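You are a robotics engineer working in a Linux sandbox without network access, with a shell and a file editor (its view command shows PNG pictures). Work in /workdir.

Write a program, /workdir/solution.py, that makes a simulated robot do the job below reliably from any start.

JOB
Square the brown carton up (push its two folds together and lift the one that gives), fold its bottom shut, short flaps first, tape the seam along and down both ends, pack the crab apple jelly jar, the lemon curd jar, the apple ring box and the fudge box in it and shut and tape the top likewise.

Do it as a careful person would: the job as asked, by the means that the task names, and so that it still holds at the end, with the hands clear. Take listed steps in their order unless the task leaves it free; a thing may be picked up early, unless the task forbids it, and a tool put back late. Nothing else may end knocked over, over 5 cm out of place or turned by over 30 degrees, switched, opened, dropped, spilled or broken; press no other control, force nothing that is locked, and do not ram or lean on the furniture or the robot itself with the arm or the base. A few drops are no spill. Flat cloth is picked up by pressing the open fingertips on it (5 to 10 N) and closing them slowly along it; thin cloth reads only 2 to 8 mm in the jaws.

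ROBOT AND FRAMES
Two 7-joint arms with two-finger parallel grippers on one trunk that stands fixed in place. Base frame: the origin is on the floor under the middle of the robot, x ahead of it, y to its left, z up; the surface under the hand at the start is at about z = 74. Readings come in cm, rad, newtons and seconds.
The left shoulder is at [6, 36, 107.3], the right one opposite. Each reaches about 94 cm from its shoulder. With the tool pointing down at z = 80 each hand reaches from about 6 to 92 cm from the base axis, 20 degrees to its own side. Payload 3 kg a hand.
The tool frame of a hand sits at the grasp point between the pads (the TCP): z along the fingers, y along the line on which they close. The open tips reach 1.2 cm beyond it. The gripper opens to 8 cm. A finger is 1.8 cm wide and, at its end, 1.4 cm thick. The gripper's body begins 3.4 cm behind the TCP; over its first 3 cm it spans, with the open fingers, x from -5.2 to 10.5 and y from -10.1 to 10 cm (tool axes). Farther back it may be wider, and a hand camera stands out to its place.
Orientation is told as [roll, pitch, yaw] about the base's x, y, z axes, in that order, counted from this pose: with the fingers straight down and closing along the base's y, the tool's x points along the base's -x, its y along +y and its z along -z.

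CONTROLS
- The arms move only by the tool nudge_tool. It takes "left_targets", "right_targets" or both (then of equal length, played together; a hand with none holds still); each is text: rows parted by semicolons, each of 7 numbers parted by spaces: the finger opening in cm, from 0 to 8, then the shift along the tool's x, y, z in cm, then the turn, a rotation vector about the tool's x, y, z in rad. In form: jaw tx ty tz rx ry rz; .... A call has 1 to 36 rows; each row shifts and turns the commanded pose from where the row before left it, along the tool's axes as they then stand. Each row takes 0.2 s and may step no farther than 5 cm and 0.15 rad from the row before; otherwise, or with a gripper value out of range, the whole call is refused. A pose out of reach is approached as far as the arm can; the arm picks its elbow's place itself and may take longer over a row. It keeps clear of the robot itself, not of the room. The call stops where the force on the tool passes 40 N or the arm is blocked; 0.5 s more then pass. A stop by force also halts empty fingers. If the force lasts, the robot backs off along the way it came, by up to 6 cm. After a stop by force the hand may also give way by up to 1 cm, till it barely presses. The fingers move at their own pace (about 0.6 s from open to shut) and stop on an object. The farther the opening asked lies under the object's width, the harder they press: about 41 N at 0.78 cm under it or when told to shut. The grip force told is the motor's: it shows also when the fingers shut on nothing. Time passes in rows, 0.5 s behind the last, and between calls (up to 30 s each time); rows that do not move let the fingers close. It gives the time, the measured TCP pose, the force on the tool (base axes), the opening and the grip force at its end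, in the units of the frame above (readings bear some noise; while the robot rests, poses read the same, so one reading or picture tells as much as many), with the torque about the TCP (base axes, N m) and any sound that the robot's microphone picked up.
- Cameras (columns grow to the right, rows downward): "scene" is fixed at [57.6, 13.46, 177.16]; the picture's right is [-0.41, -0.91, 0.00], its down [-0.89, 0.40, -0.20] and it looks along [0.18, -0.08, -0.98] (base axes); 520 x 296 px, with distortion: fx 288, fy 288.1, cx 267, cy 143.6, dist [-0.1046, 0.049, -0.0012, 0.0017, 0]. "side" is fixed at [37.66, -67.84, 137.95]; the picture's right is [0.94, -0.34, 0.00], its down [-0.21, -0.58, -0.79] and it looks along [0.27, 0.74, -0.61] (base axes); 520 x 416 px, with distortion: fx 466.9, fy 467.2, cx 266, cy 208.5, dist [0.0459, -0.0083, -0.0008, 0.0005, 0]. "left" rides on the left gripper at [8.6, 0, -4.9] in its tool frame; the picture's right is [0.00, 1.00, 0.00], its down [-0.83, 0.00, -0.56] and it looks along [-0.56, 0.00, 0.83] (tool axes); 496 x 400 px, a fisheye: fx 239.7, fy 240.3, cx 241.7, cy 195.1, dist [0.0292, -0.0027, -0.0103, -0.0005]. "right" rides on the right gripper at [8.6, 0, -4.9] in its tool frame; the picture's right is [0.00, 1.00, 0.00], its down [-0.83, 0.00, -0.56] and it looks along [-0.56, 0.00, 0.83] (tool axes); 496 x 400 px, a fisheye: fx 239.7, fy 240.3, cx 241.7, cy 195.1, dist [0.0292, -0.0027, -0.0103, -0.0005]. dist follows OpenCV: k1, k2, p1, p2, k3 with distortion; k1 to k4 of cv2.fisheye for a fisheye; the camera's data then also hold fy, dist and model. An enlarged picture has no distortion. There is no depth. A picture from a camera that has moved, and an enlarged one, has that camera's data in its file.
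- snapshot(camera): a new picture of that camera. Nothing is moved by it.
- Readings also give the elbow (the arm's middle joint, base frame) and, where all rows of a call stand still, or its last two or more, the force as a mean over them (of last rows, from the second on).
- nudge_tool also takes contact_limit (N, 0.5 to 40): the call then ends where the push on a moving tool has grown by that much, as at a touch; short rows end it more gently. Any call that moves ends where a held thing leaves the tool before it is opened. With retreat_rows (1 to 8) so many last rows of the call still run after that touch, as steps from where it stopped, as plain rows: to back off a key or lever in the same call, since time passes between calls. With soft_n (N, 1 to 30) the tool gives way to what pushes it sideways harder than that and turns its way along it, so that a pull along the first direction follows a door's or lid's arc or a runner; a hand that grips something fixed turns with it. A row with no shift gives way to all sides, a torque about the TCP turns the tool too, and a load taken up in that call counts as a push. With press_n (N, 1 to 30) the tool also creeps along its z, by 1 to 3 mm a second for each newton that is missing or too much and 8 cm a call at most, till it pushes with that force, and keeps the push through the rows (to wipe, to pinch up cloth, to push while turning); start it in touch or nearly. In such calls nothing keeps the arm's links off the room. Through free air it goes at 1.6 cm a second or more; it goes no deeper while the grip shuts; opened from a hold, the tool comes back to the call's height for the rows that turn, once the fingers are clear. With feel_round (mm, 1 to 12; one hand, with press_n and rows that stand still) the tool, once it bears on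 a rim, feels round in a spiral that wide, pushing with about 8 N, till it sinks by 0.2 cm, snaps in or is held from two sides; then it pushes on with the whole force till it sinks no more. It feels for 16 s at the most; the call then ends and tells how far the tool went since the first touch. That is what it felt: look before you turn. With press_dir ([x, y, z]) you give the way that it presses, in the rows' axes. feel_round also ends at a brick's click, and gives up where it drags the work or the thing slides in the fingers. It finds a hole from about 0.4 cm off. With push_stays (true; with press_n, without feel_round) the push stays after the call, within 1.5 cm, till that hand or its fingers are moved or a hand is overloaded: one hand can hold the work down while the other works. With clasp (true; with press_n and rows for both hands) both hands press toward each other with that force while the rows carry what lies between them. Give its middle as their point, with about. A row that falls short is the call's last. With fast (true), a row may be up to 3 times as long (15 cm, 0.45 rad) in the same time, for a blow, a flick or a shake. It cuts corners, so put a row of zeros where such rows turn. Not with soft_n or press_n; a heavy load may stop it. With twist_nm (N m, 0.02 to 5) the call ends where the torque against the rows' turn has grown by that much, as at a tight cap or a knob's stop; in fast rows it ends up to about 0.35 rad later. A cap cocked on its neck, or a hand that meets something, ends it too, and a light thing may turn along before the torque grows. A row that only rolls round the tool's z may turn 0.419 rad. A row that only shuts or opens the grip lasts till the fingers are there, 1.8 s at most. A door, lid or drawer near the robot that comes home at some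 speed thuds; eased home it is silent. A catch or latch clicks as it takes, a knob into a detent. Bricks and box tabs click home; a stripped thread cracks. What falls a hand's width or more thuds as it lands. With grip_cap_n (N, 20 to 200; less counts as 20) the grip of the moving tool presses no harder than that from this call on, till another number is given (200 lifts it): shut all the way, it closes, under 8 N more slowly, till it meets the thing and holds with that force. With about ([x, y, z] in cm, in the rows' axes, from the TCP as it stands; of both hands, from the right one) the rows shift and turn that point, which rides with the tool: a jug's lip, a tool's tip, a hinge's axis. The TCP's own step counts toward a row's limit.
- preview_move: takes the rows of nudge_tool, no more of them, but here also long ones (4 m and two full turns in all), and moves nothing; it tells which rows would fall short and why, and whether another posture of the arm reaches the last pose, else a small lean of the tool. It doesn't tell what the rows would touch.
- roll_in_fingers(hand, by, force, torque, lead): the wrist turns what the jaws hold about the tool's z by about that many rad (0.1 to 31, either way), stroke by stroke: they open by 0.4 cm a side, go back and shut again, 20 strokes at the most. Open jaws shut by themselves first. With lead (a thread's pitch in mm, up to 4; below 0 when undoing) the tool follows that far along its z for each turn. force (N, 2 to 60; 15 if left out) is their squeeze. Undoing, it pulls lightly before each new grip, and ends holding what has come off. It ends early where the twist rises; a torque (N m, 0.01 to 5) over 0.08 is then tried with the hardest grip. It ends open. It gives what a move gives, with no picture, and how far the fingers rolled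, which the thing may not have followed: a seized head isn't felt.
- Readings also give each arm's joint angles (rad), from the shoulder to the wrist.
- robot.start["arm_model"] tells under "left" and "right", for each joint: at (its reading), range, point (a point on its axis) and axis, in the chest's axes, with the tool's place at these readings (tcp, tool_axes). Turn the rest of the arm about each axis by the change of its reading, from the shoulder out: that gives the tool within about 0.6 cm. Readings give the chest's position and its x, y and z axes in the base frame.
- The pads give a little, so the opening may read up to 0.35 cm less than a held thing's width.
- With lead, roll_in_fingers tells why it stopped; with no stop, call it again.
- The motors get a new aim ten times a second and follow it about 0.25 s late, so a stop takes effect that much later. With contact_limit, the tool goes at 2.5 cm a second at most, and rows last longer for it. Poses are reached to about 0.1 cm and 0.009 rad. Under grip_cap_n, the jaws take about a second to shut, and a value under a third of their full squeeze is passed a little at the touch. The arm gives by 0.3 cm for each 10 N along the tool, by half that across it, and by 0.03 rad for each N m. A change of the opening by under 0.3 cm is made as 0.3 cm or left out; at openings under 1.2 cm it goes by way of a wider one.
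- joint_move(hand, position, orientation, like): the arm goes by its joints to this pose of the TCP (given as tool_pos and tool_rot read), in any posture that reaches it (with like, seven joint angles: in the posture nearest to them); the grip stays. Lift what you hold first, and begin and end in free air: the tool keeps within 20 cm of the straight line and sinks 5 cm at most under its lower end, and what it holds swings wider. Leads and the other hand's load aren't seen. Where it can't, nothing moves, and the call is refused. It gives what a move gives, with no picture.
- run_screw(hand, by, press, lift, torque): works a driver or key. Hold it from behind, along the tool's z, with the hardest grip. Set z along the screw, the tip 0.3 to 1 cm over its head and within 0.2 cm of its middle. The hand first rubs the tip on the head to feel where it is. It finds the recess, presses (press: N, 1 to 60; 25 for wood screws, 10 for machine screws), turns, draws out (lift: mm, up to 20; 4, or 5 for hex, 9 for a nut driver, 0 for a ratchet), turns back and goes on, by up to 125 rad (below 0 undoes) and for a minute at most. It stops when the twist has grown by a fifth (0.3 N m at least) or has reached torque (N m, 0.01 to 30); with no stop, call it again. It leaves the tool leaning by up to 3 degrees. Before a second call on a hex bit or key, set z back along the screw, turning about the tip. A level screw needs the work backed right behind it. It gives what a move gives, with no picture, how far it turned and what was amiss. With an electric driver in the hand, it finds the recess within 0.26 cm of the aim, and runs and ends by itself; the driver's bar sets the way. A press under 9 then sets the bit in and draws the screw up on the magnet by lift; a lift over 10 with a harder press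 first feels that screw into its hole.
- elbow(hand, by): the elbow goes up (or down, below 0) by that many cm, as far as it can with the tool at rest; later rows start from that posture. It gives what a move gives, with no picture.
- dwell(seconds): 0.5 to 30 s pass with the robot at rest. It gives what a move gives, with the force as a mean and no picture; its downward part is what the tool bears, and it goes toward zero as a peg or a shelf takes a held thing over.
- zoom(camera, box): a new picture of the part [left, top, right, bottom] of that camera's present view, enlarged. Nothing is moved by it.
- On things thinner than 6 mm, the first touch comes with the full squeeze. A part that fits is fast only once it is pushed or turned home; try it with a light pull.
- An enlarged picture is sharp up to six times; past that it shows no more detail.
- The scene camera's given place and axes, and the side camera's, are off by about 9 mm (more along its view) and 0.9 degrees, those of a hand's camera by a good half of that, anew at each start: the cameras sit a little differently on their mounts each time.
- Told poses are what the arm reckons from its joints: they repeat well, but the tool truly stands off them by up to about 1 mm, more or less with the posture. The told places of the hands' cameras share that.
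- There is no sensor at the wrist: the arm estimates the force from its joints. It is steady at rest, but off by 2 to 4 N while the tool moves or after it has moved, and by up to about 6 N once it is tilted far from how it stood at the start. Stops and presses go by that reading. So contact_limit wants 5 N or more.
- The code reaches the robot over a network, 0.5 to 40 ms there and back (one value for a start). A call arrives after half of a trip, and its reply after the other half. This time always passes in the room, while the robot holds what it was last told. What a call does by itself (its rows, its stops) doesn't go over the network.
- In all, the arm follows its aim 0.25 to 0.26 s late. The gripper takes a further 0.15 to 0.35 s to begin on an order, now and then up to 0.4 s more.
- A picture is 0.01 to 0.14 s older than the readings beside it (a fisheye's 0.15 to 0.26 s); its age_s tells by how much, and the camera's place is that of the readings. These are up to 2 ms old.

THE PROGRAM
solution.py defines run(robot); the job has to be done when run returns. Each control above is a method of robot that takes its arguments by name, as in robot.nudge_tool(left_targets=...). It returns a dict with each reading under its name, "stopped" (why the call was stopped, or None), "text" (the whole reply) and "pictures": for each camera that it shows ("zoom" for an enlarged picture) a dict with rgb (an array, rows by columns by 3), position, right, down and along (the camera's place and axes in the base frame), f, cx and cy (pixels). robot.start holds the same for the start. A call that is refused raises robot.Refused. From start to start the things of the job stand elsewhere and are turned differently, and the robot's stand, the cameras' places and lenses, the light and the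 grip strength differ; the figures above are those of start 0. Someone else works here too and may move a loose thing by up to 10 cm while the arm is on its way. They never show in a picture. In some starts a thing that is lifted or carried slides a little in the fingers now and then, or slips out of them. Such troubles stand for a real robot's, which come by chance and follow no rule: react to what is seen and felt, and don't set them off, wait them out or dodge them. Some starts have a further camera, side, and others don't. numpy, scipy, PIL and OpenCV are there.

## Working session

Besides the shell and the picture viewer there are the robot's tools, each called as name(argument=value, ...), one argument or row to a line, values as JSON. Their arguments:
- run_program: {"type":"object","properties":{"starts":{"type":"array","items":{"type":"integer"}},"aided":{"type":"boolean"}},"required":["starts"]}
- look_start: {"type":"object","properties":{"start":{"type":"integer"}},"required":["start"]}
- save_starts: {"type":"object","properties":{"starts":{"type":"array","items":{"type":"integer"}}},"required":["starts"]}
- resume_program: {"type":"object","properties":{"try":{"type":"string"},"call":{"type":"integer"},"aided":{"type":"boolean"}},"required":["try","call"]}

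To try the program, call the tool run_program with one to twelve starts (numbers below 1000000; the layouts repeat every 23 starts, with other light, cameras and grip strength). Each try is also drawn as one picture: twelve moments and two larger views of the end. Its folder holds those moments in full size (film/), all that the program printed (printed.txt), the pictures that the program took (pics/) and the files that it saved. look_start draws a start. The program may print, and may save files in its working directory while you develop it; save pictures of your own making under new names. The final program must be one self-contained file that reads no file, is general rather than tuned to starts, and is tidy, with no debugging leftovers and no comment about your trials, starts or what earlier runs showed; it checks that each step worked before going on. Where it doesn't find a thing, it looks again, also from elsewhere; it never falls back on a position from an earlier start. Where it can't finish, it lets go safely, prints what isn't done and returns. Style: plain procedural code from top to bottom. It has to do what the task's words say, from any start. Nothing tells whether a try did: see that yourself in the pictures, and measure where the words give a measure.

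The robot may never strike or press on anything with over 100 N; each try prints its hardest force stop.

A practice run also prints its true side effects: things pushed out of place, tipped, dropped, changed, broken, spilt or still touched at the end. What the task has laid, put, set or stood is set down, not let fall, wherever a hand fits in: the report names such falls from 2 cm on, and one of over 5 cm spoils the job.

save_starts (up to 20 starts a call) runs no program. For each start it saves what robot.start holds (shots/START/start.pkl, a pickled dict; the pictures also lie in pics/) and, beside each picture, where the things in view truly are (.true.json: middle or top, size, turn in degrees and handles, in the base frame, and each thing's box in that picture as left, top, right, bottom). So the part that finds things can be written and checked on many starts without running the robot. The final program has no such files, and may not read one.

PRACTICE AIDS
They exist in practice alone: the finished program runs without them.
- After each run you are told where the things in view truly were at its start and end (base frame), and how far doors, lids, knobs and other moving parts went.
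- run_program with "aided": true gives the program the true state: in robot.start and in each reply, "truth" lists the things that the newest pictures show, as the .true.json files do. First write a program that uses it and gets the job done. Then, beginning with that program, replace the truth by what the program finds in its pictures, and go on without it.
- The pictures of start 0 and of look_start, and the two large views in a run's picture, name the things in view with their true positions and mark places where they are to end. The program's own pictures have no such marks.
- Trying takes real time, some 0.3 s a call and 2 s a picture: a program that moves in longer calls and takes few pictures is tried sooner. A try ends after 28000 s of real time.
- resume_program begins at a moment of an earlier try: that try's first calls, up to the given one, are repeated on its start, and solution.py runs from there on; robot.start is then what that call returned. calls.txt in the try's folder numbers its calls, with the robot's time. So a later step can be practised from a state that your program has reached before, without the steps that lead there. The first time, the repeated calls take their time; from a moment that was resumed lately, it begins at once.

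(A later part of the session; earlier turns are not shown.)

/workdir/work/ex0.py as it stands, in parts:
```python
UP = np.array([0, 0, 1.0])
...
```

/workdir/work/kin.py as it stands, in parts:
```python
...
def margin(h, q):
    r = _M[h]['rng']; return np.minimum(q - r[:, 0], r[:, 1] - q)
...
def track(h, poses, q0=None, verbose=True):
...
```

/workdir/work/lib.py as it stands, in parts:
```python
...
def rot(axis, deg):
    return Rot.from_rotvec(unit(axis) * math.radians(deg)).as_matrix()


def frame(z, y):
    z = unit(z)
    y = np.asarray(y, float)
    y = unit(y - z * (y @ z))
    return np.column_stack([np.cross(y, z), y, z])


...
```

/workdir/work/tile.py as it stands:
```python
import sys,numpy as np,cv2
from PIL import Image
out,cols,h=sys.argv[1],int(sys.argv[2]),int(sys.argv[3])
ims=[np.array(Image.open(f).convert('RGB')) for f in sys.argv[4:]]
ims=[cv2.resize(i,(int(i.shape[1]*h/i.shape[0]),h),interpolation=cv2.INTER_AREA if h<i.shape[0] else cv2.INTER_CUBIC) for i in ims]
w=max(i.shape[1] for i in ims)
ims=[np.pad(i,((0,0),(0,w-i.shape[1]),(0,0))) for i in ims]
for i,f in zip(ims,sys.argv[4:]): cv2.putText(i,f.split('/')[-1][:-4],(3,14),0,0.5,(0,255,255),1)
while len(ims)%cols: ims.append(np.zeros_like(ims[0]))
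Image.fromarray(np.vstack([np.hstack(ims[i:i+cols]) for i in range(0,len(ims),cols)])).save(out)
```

resume_program(
  try="043_start42",
  call=203,
  aided=true,
)

```text
start 42: the program ran to its end; ended at 417 s after 30 calls; force stops 0; side effects: parcel gun is still touched; picture: runs/045_start42/film.png
truly, at the start (base frame, cm): brown carton middle [73.0, 7.5, 74.2], turned -90.0 degrees; crab apple jelly jar middle [56.5, 19.7, 77.1], turned 68.0 degrees; brown carton inside top [68.8, 7.5, 81.8], turned -90.0 degrees; lemon curd jar middle [60.6, -26.9, 77.1], turned -67.0 degrees; apple ring box middle [79.4, 26.6, 77.0], turned -119.0 degrees; fudge box middle [72.1, -30.3, 76.0], turned -144.0 degrees; brown carton right bottom flap middle [64.8, -10.5, 74.4], turned to -0.0 degrees (shut 90.0, open 0.0); brown carton right wall middle [73.0, -10.6, 74.4], turned to 2.0 degrees (shut 90.0, open 0.0); brown carton back bottom flap middle [64.4, -7.5, 75.1], turned to 0.0 degrees (shut 90.0, open 0.0); brown carton back wall middle [73.0, -7.5, 75.1], turned to 178.0 degrees (shut 90.0, open 0.0); brown carton right top flap middle [81.2, -10.5, 74.4], turned to -0.0 degrees (shut 90.0, open 0.0); brown carton back top flap middle [81.6, -7.5, 75.1], turned to 0.0 degrees (shut 90.0, open 0.0); brown carton left bottom flap middle [64.8, 10.5, 74.8], turned to 0.0 degrees (shut 90.0, open 0.0); brown carton front bottom flap middle [64.4, 7.5, 74.2], turned to 0.0 degrees (shut 90.0, open 0.0); brown carton left wall middle [73.0, 10.5, 74.8], turned to 2.0 degrees (shut 90.0, open 0.0); brown carton front top flap middle [81.6, 7.5, 74.2], turned to 0.0 degrees (shut 90.0, open 0.0)
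truly, at the end (base frame, cm): brown carton middle [65.9, -7.6, 86.4], turned 0.0 degrees; crab apple jelly jar middle [59.9, 55.1, 77.1], turned 68.0 degrees; brown carton inside top [65.9, 0.0, 90.6], turned 0.0 degrees; lemon curd jar middle [58.0, -56.0, 77.1], turned -67.0 degrees; apple ring box middle [71.9, 55.1, 77.0], turned -180.0 degrees; fudge box middle [67.9, -56.0, 76.0], turned -180.0 degrees; red tape gun middle [65.2, 0.3, 118.1], turned 131.0 degrees; brown carton front bottom flap middle [65.9, -3.8, 91.4], turned to 87.8 degrees (shut 90.0, open 0.0); brown carton left bottom flap middle [59.3, -0.1, 90.8], turned to 89.6 degrees (shut 90.0, open 0.0); brown carton right bottom flap middle [73.1, 0.2, 90.8], turned to 89.6 degrees (shut 90.0, open 0.0); brown carton front top flap middle [65.9, -7.5, 77.8], turned to 1.5 degrees (shut 90.0, open 0.0); brown carton back bottom flap middle [66.5, 3.9, 91.4], turned to 87.9 degrees (shut 90.0, open 0.0); brown carton left wall middle [55.5, 0.0, 86.4], turned to 87.4 degrees (shut 90.0, open 0.0); brown carton right wall middle [76.9, 0.1, 86.4], turned to 87.4 degrees (shut 90.0, open 0.0); brown carton left top flap middle [55.5, 0.0, 78.2], turned to 0.0 degrees (shut 90.0, open 0.0); brown carton right top flap middle [76.9, 0.1, 78.2], turned to -0.0 degrees (shut 90.0, open 0.0)
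truly, parts that move: brown carton right bottom flap turns from 90 (shut) to 0 (open) degrees: -0 at the start, -0 to 89.6 on the way, 89.6 at the end; brown carton right wall turns from 90 (shut) to 0 (open) degrees: 2 at the start, 2 to 87.4 on the way, 87.4 at the end; brown carton back bottom flap turns from 90 (shut) to 0 (open) degrees: 0 at the start, 0 to 87.9 on the way, 87.9 at the end; brown carton back wall turns from 90 (shut) to 0 (open) degrees: 178 at the start, 92.6 to 178 on the way, 92.6 at the end; brown carton right top flap turns from 90 (shut) to 0 (open) degrees: -0 at the start, -0 to -0 on the way, -0 at the end; brown carton back top flap turns from 90 (shut) to 0 (open) degrees: 0 at the start, 0 to 1.5 on the way, 1.5 at the end; brown carton left bottom flap turns from 90 (shut) to 0 (open) degrees: 0 at the start, 0 to 89.6 on the way, 89.6 at the end; brown carton front bottom flap turns from 90 (shut) to 0 (open) degrees: 0 at the start, 0 to 87.8 on the way, 87.8 at the end

T1 (-2.3 1.7) -20 -2/6 ; (-0.8 1.6) -20 -3/6 rip; (0.2 1.6) -20 -2/3 rip; (1.1 1.6) -20 -3/4 ; (2.2 1.5) -20 -3/5 rip; (3.2 1.5) -20 -3/6 rip; (4.1 1.5) -20 -3/6 ; 
T2 (-0.2 2.8) 0 -1/-5 ; (-0.1 1.7) 0 -0/11 rip; (1.9 1.7) 0 -2/14 rip; (1.7 2.4) 0 0/-4 ; (1.7 2.3) -15 1/-3 ; (1.7 2.4) -30 1/-3 ; (2.7 2.3) -30 -1/-3 ; (3.8 2.3) -30 -2/-4 ; (4.7 2.3) -30 -2/-4 ; (5.7 2.3) -30 -1/-3 ; (6.7 2.3) -30 -2/-3 ; 
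T3 (1.8 3.7) 0 -1/-4 ; (1.9 1.7) 0 -2/12 ; (4.0 1.7) 0 -3/12 rip; (3.8 4.7) 0 0/-4 ; (3.8 7.7) 0 -0/-5 ; 
T3b (3.9 9.8) 0 -1/-4 ; (3.9 12.8) 0 -1/-4 snap;
```

```bash
cd /workdir/runs/045_start42; python3 ../../work/tile.py ../../work/t.png 2 400 z0.png z1.png z2.png z3.png
```

```text
(no output)
```

View /workdir/work/t.png

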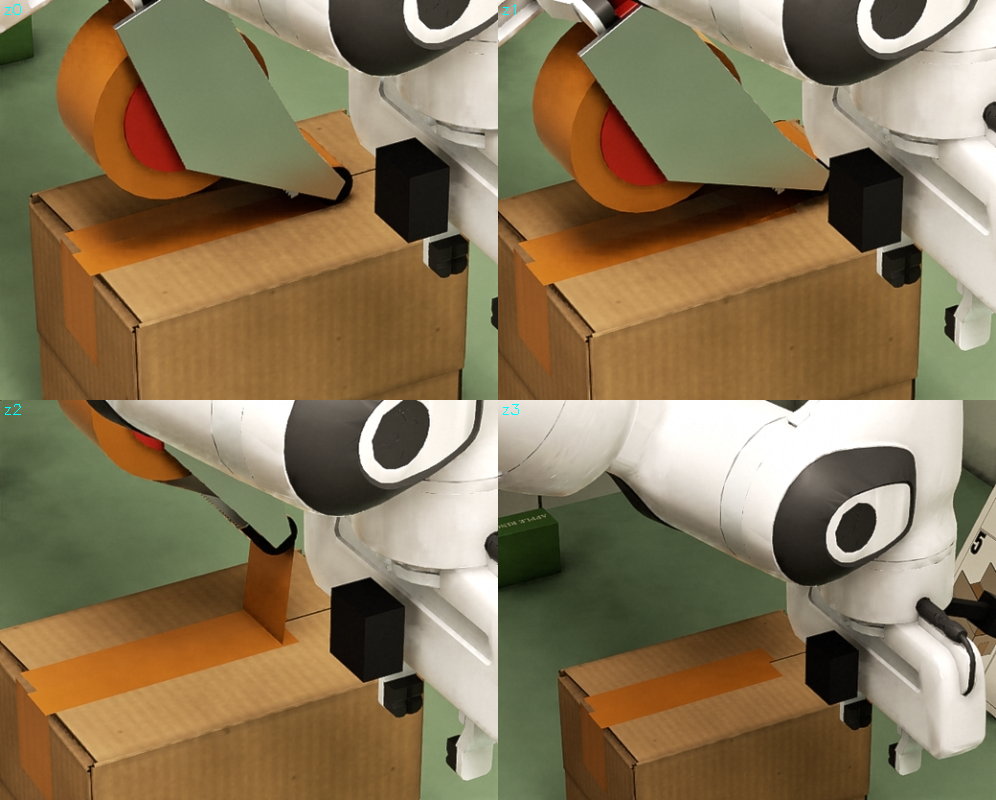

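```bash
cd /workdir/work
cat > k5.py <<'E'
from kin import *
exec(open('ex0.py').read())
for hand,y in (('right',-5),('right',-15),('left',-5),('left',5)):
 for x0 in (56,62):
  out=[]
  for az in (-20,0,20):
    for sg in (1,-1):
      M0=frame(rot(UP,az)@[1,0,0],sg*UP)
      P=[(np.array([66,y,100.]),rot([0,1,0],90)@M0)]+[(np.array([x0+(72-x0)*r/90,y,89.5+8*r/90+6*math.sin(math.radians(2*r))]),rot([0,1,0],r)@M0) for r in range(90,-1,-10)]
      r=track(hand,P,None,False)
      e=max(x[1] for x in r); m=min(margin(hand,x[0]).min() for x in r)
      out.append('az%d/%d:%s q6=%.2f'%(az,sg,'%.2f'%m if e<0.3 else 'X%.0f'%e, r[-1][0][5]))
  print(hand,y,x0,' | '.join(out))
E
python3 k5.py
```

```text
right -5 56 az-20/1:X25 q6=0.26 | az-20/-1:0.84 q6=1.40 | az0/1:X15 q6=-0.10 | az0/-1:0.55 q6=1.31 | az20/1:X23 q6=0.49 | az20/-1:X27 q6=-0.58
right -5 62 az-20/1:X20 q6=0.21 | az-20/-1:0.90 q6=1.31 | az0/1:X17 q6=-0.06 | az0/-1:0.49 q6=1.21 | az20/1:X26 q6=0.62 | az20/-1:X28 q6=-0.58
right -15 56 az-20/1:0.09 q6=-0.46 | az-20/-1:0.62 q6=1.42 | az0/1:X20 q6=0.13 | az0/-1:0.32 q6=1.37 | az20/1:X16 q6=1.39 | az20/-1:X32 q6=1.03
right -15 62 az-20/1:0.08 q6=-0.47 | az-20/-1:0.75 q6=1.33 | az0/1:X17 q6=0.20 | az0/-1:0.27 q6=1.26 | az20/1:X13 q6=1.23 | az20/-1:X28 q6=1.04
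left -5 56 az-20/1:X9 q6=-0.58 | az-20/-1:X15 q6=0.21 | az0/1:0.74 q6=1.24 | az0/-1:0.06 q6=-0.51 | az20/1:X94 q6=2.05 | az20/-1:X181 q6=1.55
left -5 62 az-20/1:X10 q6=-0.58 | az-20/-1:X16 q6=0.25 | az0/1:0.69 q6=1.13 | az0/-1:0.06 q6=-0.52 | az20/1:X83 q6=1.90 | az20/-1:X186 q6=1.52
left 5 56 az-20/1:X27 q6=-0.58 | az-20/-1:X23 q6=0.49 | az0/1:0.55 q6=1.31 | az0/-1:X15 q6=-0.10 | az20/1:0.84 q6=1.40 | az20/-1:X25 q6=0.26
left 5 62 az-20/1:X28 q6=-0.58 | az-20/-1:X26 q6=0.62 | az0/1:0.49 q6=1.21 | az0/-1:X17 q6=-0.06 | az20/1:0.90 q6=1.31 | az20/-1:X20 q6=0.21
```

```bash
cd /workdir; ls work; cat work/lib.py work/dbg.py
```

```text
col.py
dbg.py
e1.py
e10.py
e11.py
e12.py
e13.py
e14.py
e15.py
e16.py
e17.py
e18.py
e19.py
e2.py
e20.py
e21.py
e22.py
e3.py
e4.py
e5.py
e6.py
e7.py
e8.py
e9.py
ex0.py
gun0.py
k1.py
k2.py
k3.py
k4.py
k5.py
kin.py
lay.py
lib.py
mk.sh
montage.py
om.py
ortho.py
scene_m0.png
scene_m1.png
sq0.py
t.png
tile.py
import math
import warnings
import numpy as np
import cv2
from scipy.spatial.transform import Rotation as Rot

DOWN = np.diag([-1.0, 1.0, -1.0])
S = {}
warnings.filterwarnings('ignore', message='Gimbal lock')


def unit(v):
    v = np.asarray(v, float)
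    return v / np.linalg.norm(v)


def rot(axis, deg):
    return Rot.from_rotvec(unit(axis) * math.radians(deg)).as_matrix()


def frame(z, y):
    z = unit(z)
    y = np.asarray(y, float)
    y = unit(y - z * (y @ z))
    return np.column_stack([np.cross(y, z), y, z])


def rpy_to_mat(rpy):
    return Rot.from_euler('xyz', rpy).as_matrix() @ DOWN


def mat_to_rpy(m):
    return Rot.from_matrix(m @ DOWN.T).as_euler('xyz')


def note(reply):
    if 'left_tool_pos' in reply:
        S['now'] = reply
    return reply


def pose(hand):
    r = S['now']
    return np.array(r[hand + '_tool_pos'], float), rpy_to_mat(r[hand + '_tool_rot'])


def force(hand):
    return np.array(S['now'][hand + '_contact_force'], float)


def gap(hand):
    return S['now'][hand + '_finger_gap']


def setup(robot):
    S['robot'] = robot
    note(robot.start)
    if 'left_tool_pos' not in robot.start:
        note(robot.dwell(seconds=0.5))
    S['cmd'] = {h: pose(h) for h in ('left', 'right')}
    S['jaw'] = {h: 0.0 if S['now'][h + '_grip_force'] > 10 else min(8.0, round(gap(h), 1)) for h in ('left', 'right')}


def rows_of(hand, poses, jaw):
    p0, r0 = S['cmd'][hand]
    out = []
    for p, r in poses:
        t = r0.T @ (p - p0)
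        w = Rot.from_matrix(r0.T @ r).as_rotvec()
        out.append('%.2f %.4f %.4f %.4f %.5f %.5f %.5f' % (jaw, *t, *w))
        p0, r0 = p, r
    return '; '.join(out)


def between(a, b, n):
    w = Rot.from_matrix(a[1].T @ b[1]).as_rotvec()
    return [(a[0] + (b[0] - a[0]) * k / n, a[1] @ Rot.from_rotvec(w * k / n).as_matrix()) for k in range(1, n + 1)]


def steps(a, b, step, turn):
    ang = Rot.from_matrix(a[1].T @ b[1]).magnitude()
    return max(1, math.ceil(np.linalg.norm(b[0] - a[0]) / step - 1e-6), math.ceil(ang / turn - 1e-6))


def follow(paths, step=3.0, turn=0.13, jaws=None, **opts):
    """paths: hand -> list of (position, orientation); played together."""
    for h, j in (jaws or {}).items():
        S['jaw'][h] = j
    dense = {h: [] for h in paths}
    last = {h: S['cmd'][h] for h in paths}
    for k in range(len(next(iter(paths.values())))):
        goal = {h: (np.asarray(paths[h][k][0], float), last[h][1] if paths[h][k][1] is None else paths[h][k][1]) for h in paths}
        n = max(steps(last[h], goal[h], step, turn) for h in paths)
        for h in paths:
            dense[h] += between(last[h], goal[h], n)
        last = goal
    total = len(next(iter(dense.values())))
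    for i in range(0, total, 36):
        args = {h + '_targets': rows_of(h, dense[h][i:i + 36], S['jaw'][h]) for h in paths}
        r = note(S['robot'].nudge_tool(**args, **opts))
        for h in paths:
            S['cmd'][h] = dense[h][i:i + 36][-1]
        for h in paths:
            if r['stopped'] or any(k in opts for k in ('press_n', 'soft_n')) or np.linalg.norm(pose(h)[0] - S['cmd'][h][0]) > 1.5:
                S['cmd'][h] = pose(h)
        if 'short' in r['text']:
            print('SHORT', [l for l in r['text'].split('\n') if 'short' in l])
        if r['stopped']:
            break
    return r


def go(hand, p=None, r=None, jaw=None, **opts):
    p = S['cmd'][hand][0] if p is None else p
    return follow({hand: [(p, r)]}, jaws=None if jaw is None else {hand: jaw}, **opts)


def jump(hand, p, r, like=None):
    kw = {} if like is None else {'like': [float(v) for v in like]}
    rep = note(S['robot'].joint_move(hand=hand, position=[float(v) for v in p], orientation=[float(v) for v in mat_to_rpy(r)], **kw))
    S['cmd'][hand] = pose(hand)
    return rep


def snap(cam):
    return S['robot'].snapshot(camera=cam)['pictures'][cam]


def zoom(cam, box):
    return S['robot'].zoom(camera=cam, box=[int(v) for v in box])['pictures']['zoom']


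def project(pic, pts):
    pts = np.asarray(pts, float)
    c = (pts.reshape(-1, 3) - pic['position']) @ np.array([pic['right'], pic['down'], pic['along']]).T
    d = pic.get('dist')
    if pic.get('model') == 'fisheye':
        r = np.hypot(c[:, 0], c[:, 1]) + 1e-9
        t = np.arctan2(r, c[:, 2])
        k = t * (1 + d[0] * t**2 + d[1] * t**4 + d[2] * t**6 + d[3] * t**8) / r
        x, y = c[:, 0] * k, c[:, 1] * k
    else:
        x, y = c[:, 0] / c[:, 2], c[:, 1] / c[:, 2]
        if d is not None:
            q = x * x + y * y
            k = 1 + d[0] * q + d[1] * q * q + d[4] * q**3
            x, y = x * k + 2 * d[2] * x * y + d[3] * (q + 2 * x * x), y * k + d[2] * (q + 2 * y * y) + 2 * d[3] * x * y
    return np.column_stack([pic['f'] * x + pic['cx'], pic.get('fy', pic['f']) * y + pic['cy']]).reshape(pts.shape[:-1] + (2,))


CAM_AT = np.array([8.6, 0.0, -4.9])
CAM_ALONG = np.array([-0.56, 0.0, 0.83])


def aim(eye, target, side):
    """Tool pose that puts the hand's camera at eye, looking at target, with the picture's right along side."""
    r = frame(np.asarray(target, float) - eye, side) @ frame(CAM_ALONG, [0, 1, 0]).T
    return np.asarray(eye, float) - r @ CAM_AT, r


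from PIL import Image
import pickle
def save(name, pic):
    Image.fromarray(pic['rgb']).save(name + '.png')
    pickle.dump(pic, open(name + '.pkl', 'wb'))
def show(tag=''):
    r = S['now']
    print(tag, 't', r['time'], 'stopped', r.get('stopped'))
    for h in ('left', 'right'):
        print('   ', h, r[h+'_tool_pos'], r[h+'_tool_rot'], 'F', r[h+'_contact_force'], 'M', r[h+'_moment'], 'gap', r[h+'_finger_gap'], r[h+'_grip_force'], 'q', r[h+'_joint angles'])
def zoom_at(cam, pic, p, half, name):
    u, v = project(pic, p)
    H, W = pic['rgb'].shape[:2]
    b = [max(0,u-half), max(0,v-half*0.8), min(W,u+half), min(H,v+half*0.8)]
    z = zoom(cam, b); save(name, z); return z
def truth(cam='side', name=None):
    r = S['robot'].snapshot(camera=cam)
    if name: save(name, r['pictures'][cam])
    return {t['name'].replace('brown carton ', ''): t for t in r.get('truth', [])}
def angles(tag='', cam='side', name=None, only=None):
    T = truth(cam, name)
    r = S['now']
    short = lambda n: ''.join(w[0] if w not in ('back','bottom') else w[:2] for w in n.split()[:2])
    c = T.get('brown carton')
    print(tag, r.get('stopped') or '', ' '.join('%s=%.0f' % (short(n), T[n]['now']) for n in sorted(T) if 'now' in T[n] and abs(T[n]['now']) > 1.5),
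          (c['centre'], c['yaw'], c['tilt']) if c else '',
          '| L', np.round(r['left_tool_pos'], 1).tolist(), r['left_contact_force'], 'R', np.round(r['right_tool_pos'], 1).tolist(), r['right_contact_force'])
    return T
def wait(s):
    return note(S['robot'].dwell(seconds=s))
def walls(tag='', cam='side', name=None):
    T = truth(cam, name); r = S['now']
    print(tag, r.get('stopped') or '', ' '.join('%s %s %.0f' % (n[:2], T[n]['centre'], T[n].get('now', T[n].get('tilt'))) for n in ('left wall', 'right wall', 'back wall', 'brown carton') if n in T),
          '| L', np.round(r['left_tool_pos'], 1).tolist(), r['left_contact_force'], 'R', np.round(r['right_tool_pos'], 1).tolist(), r['right_contact_force'])
    return T
```

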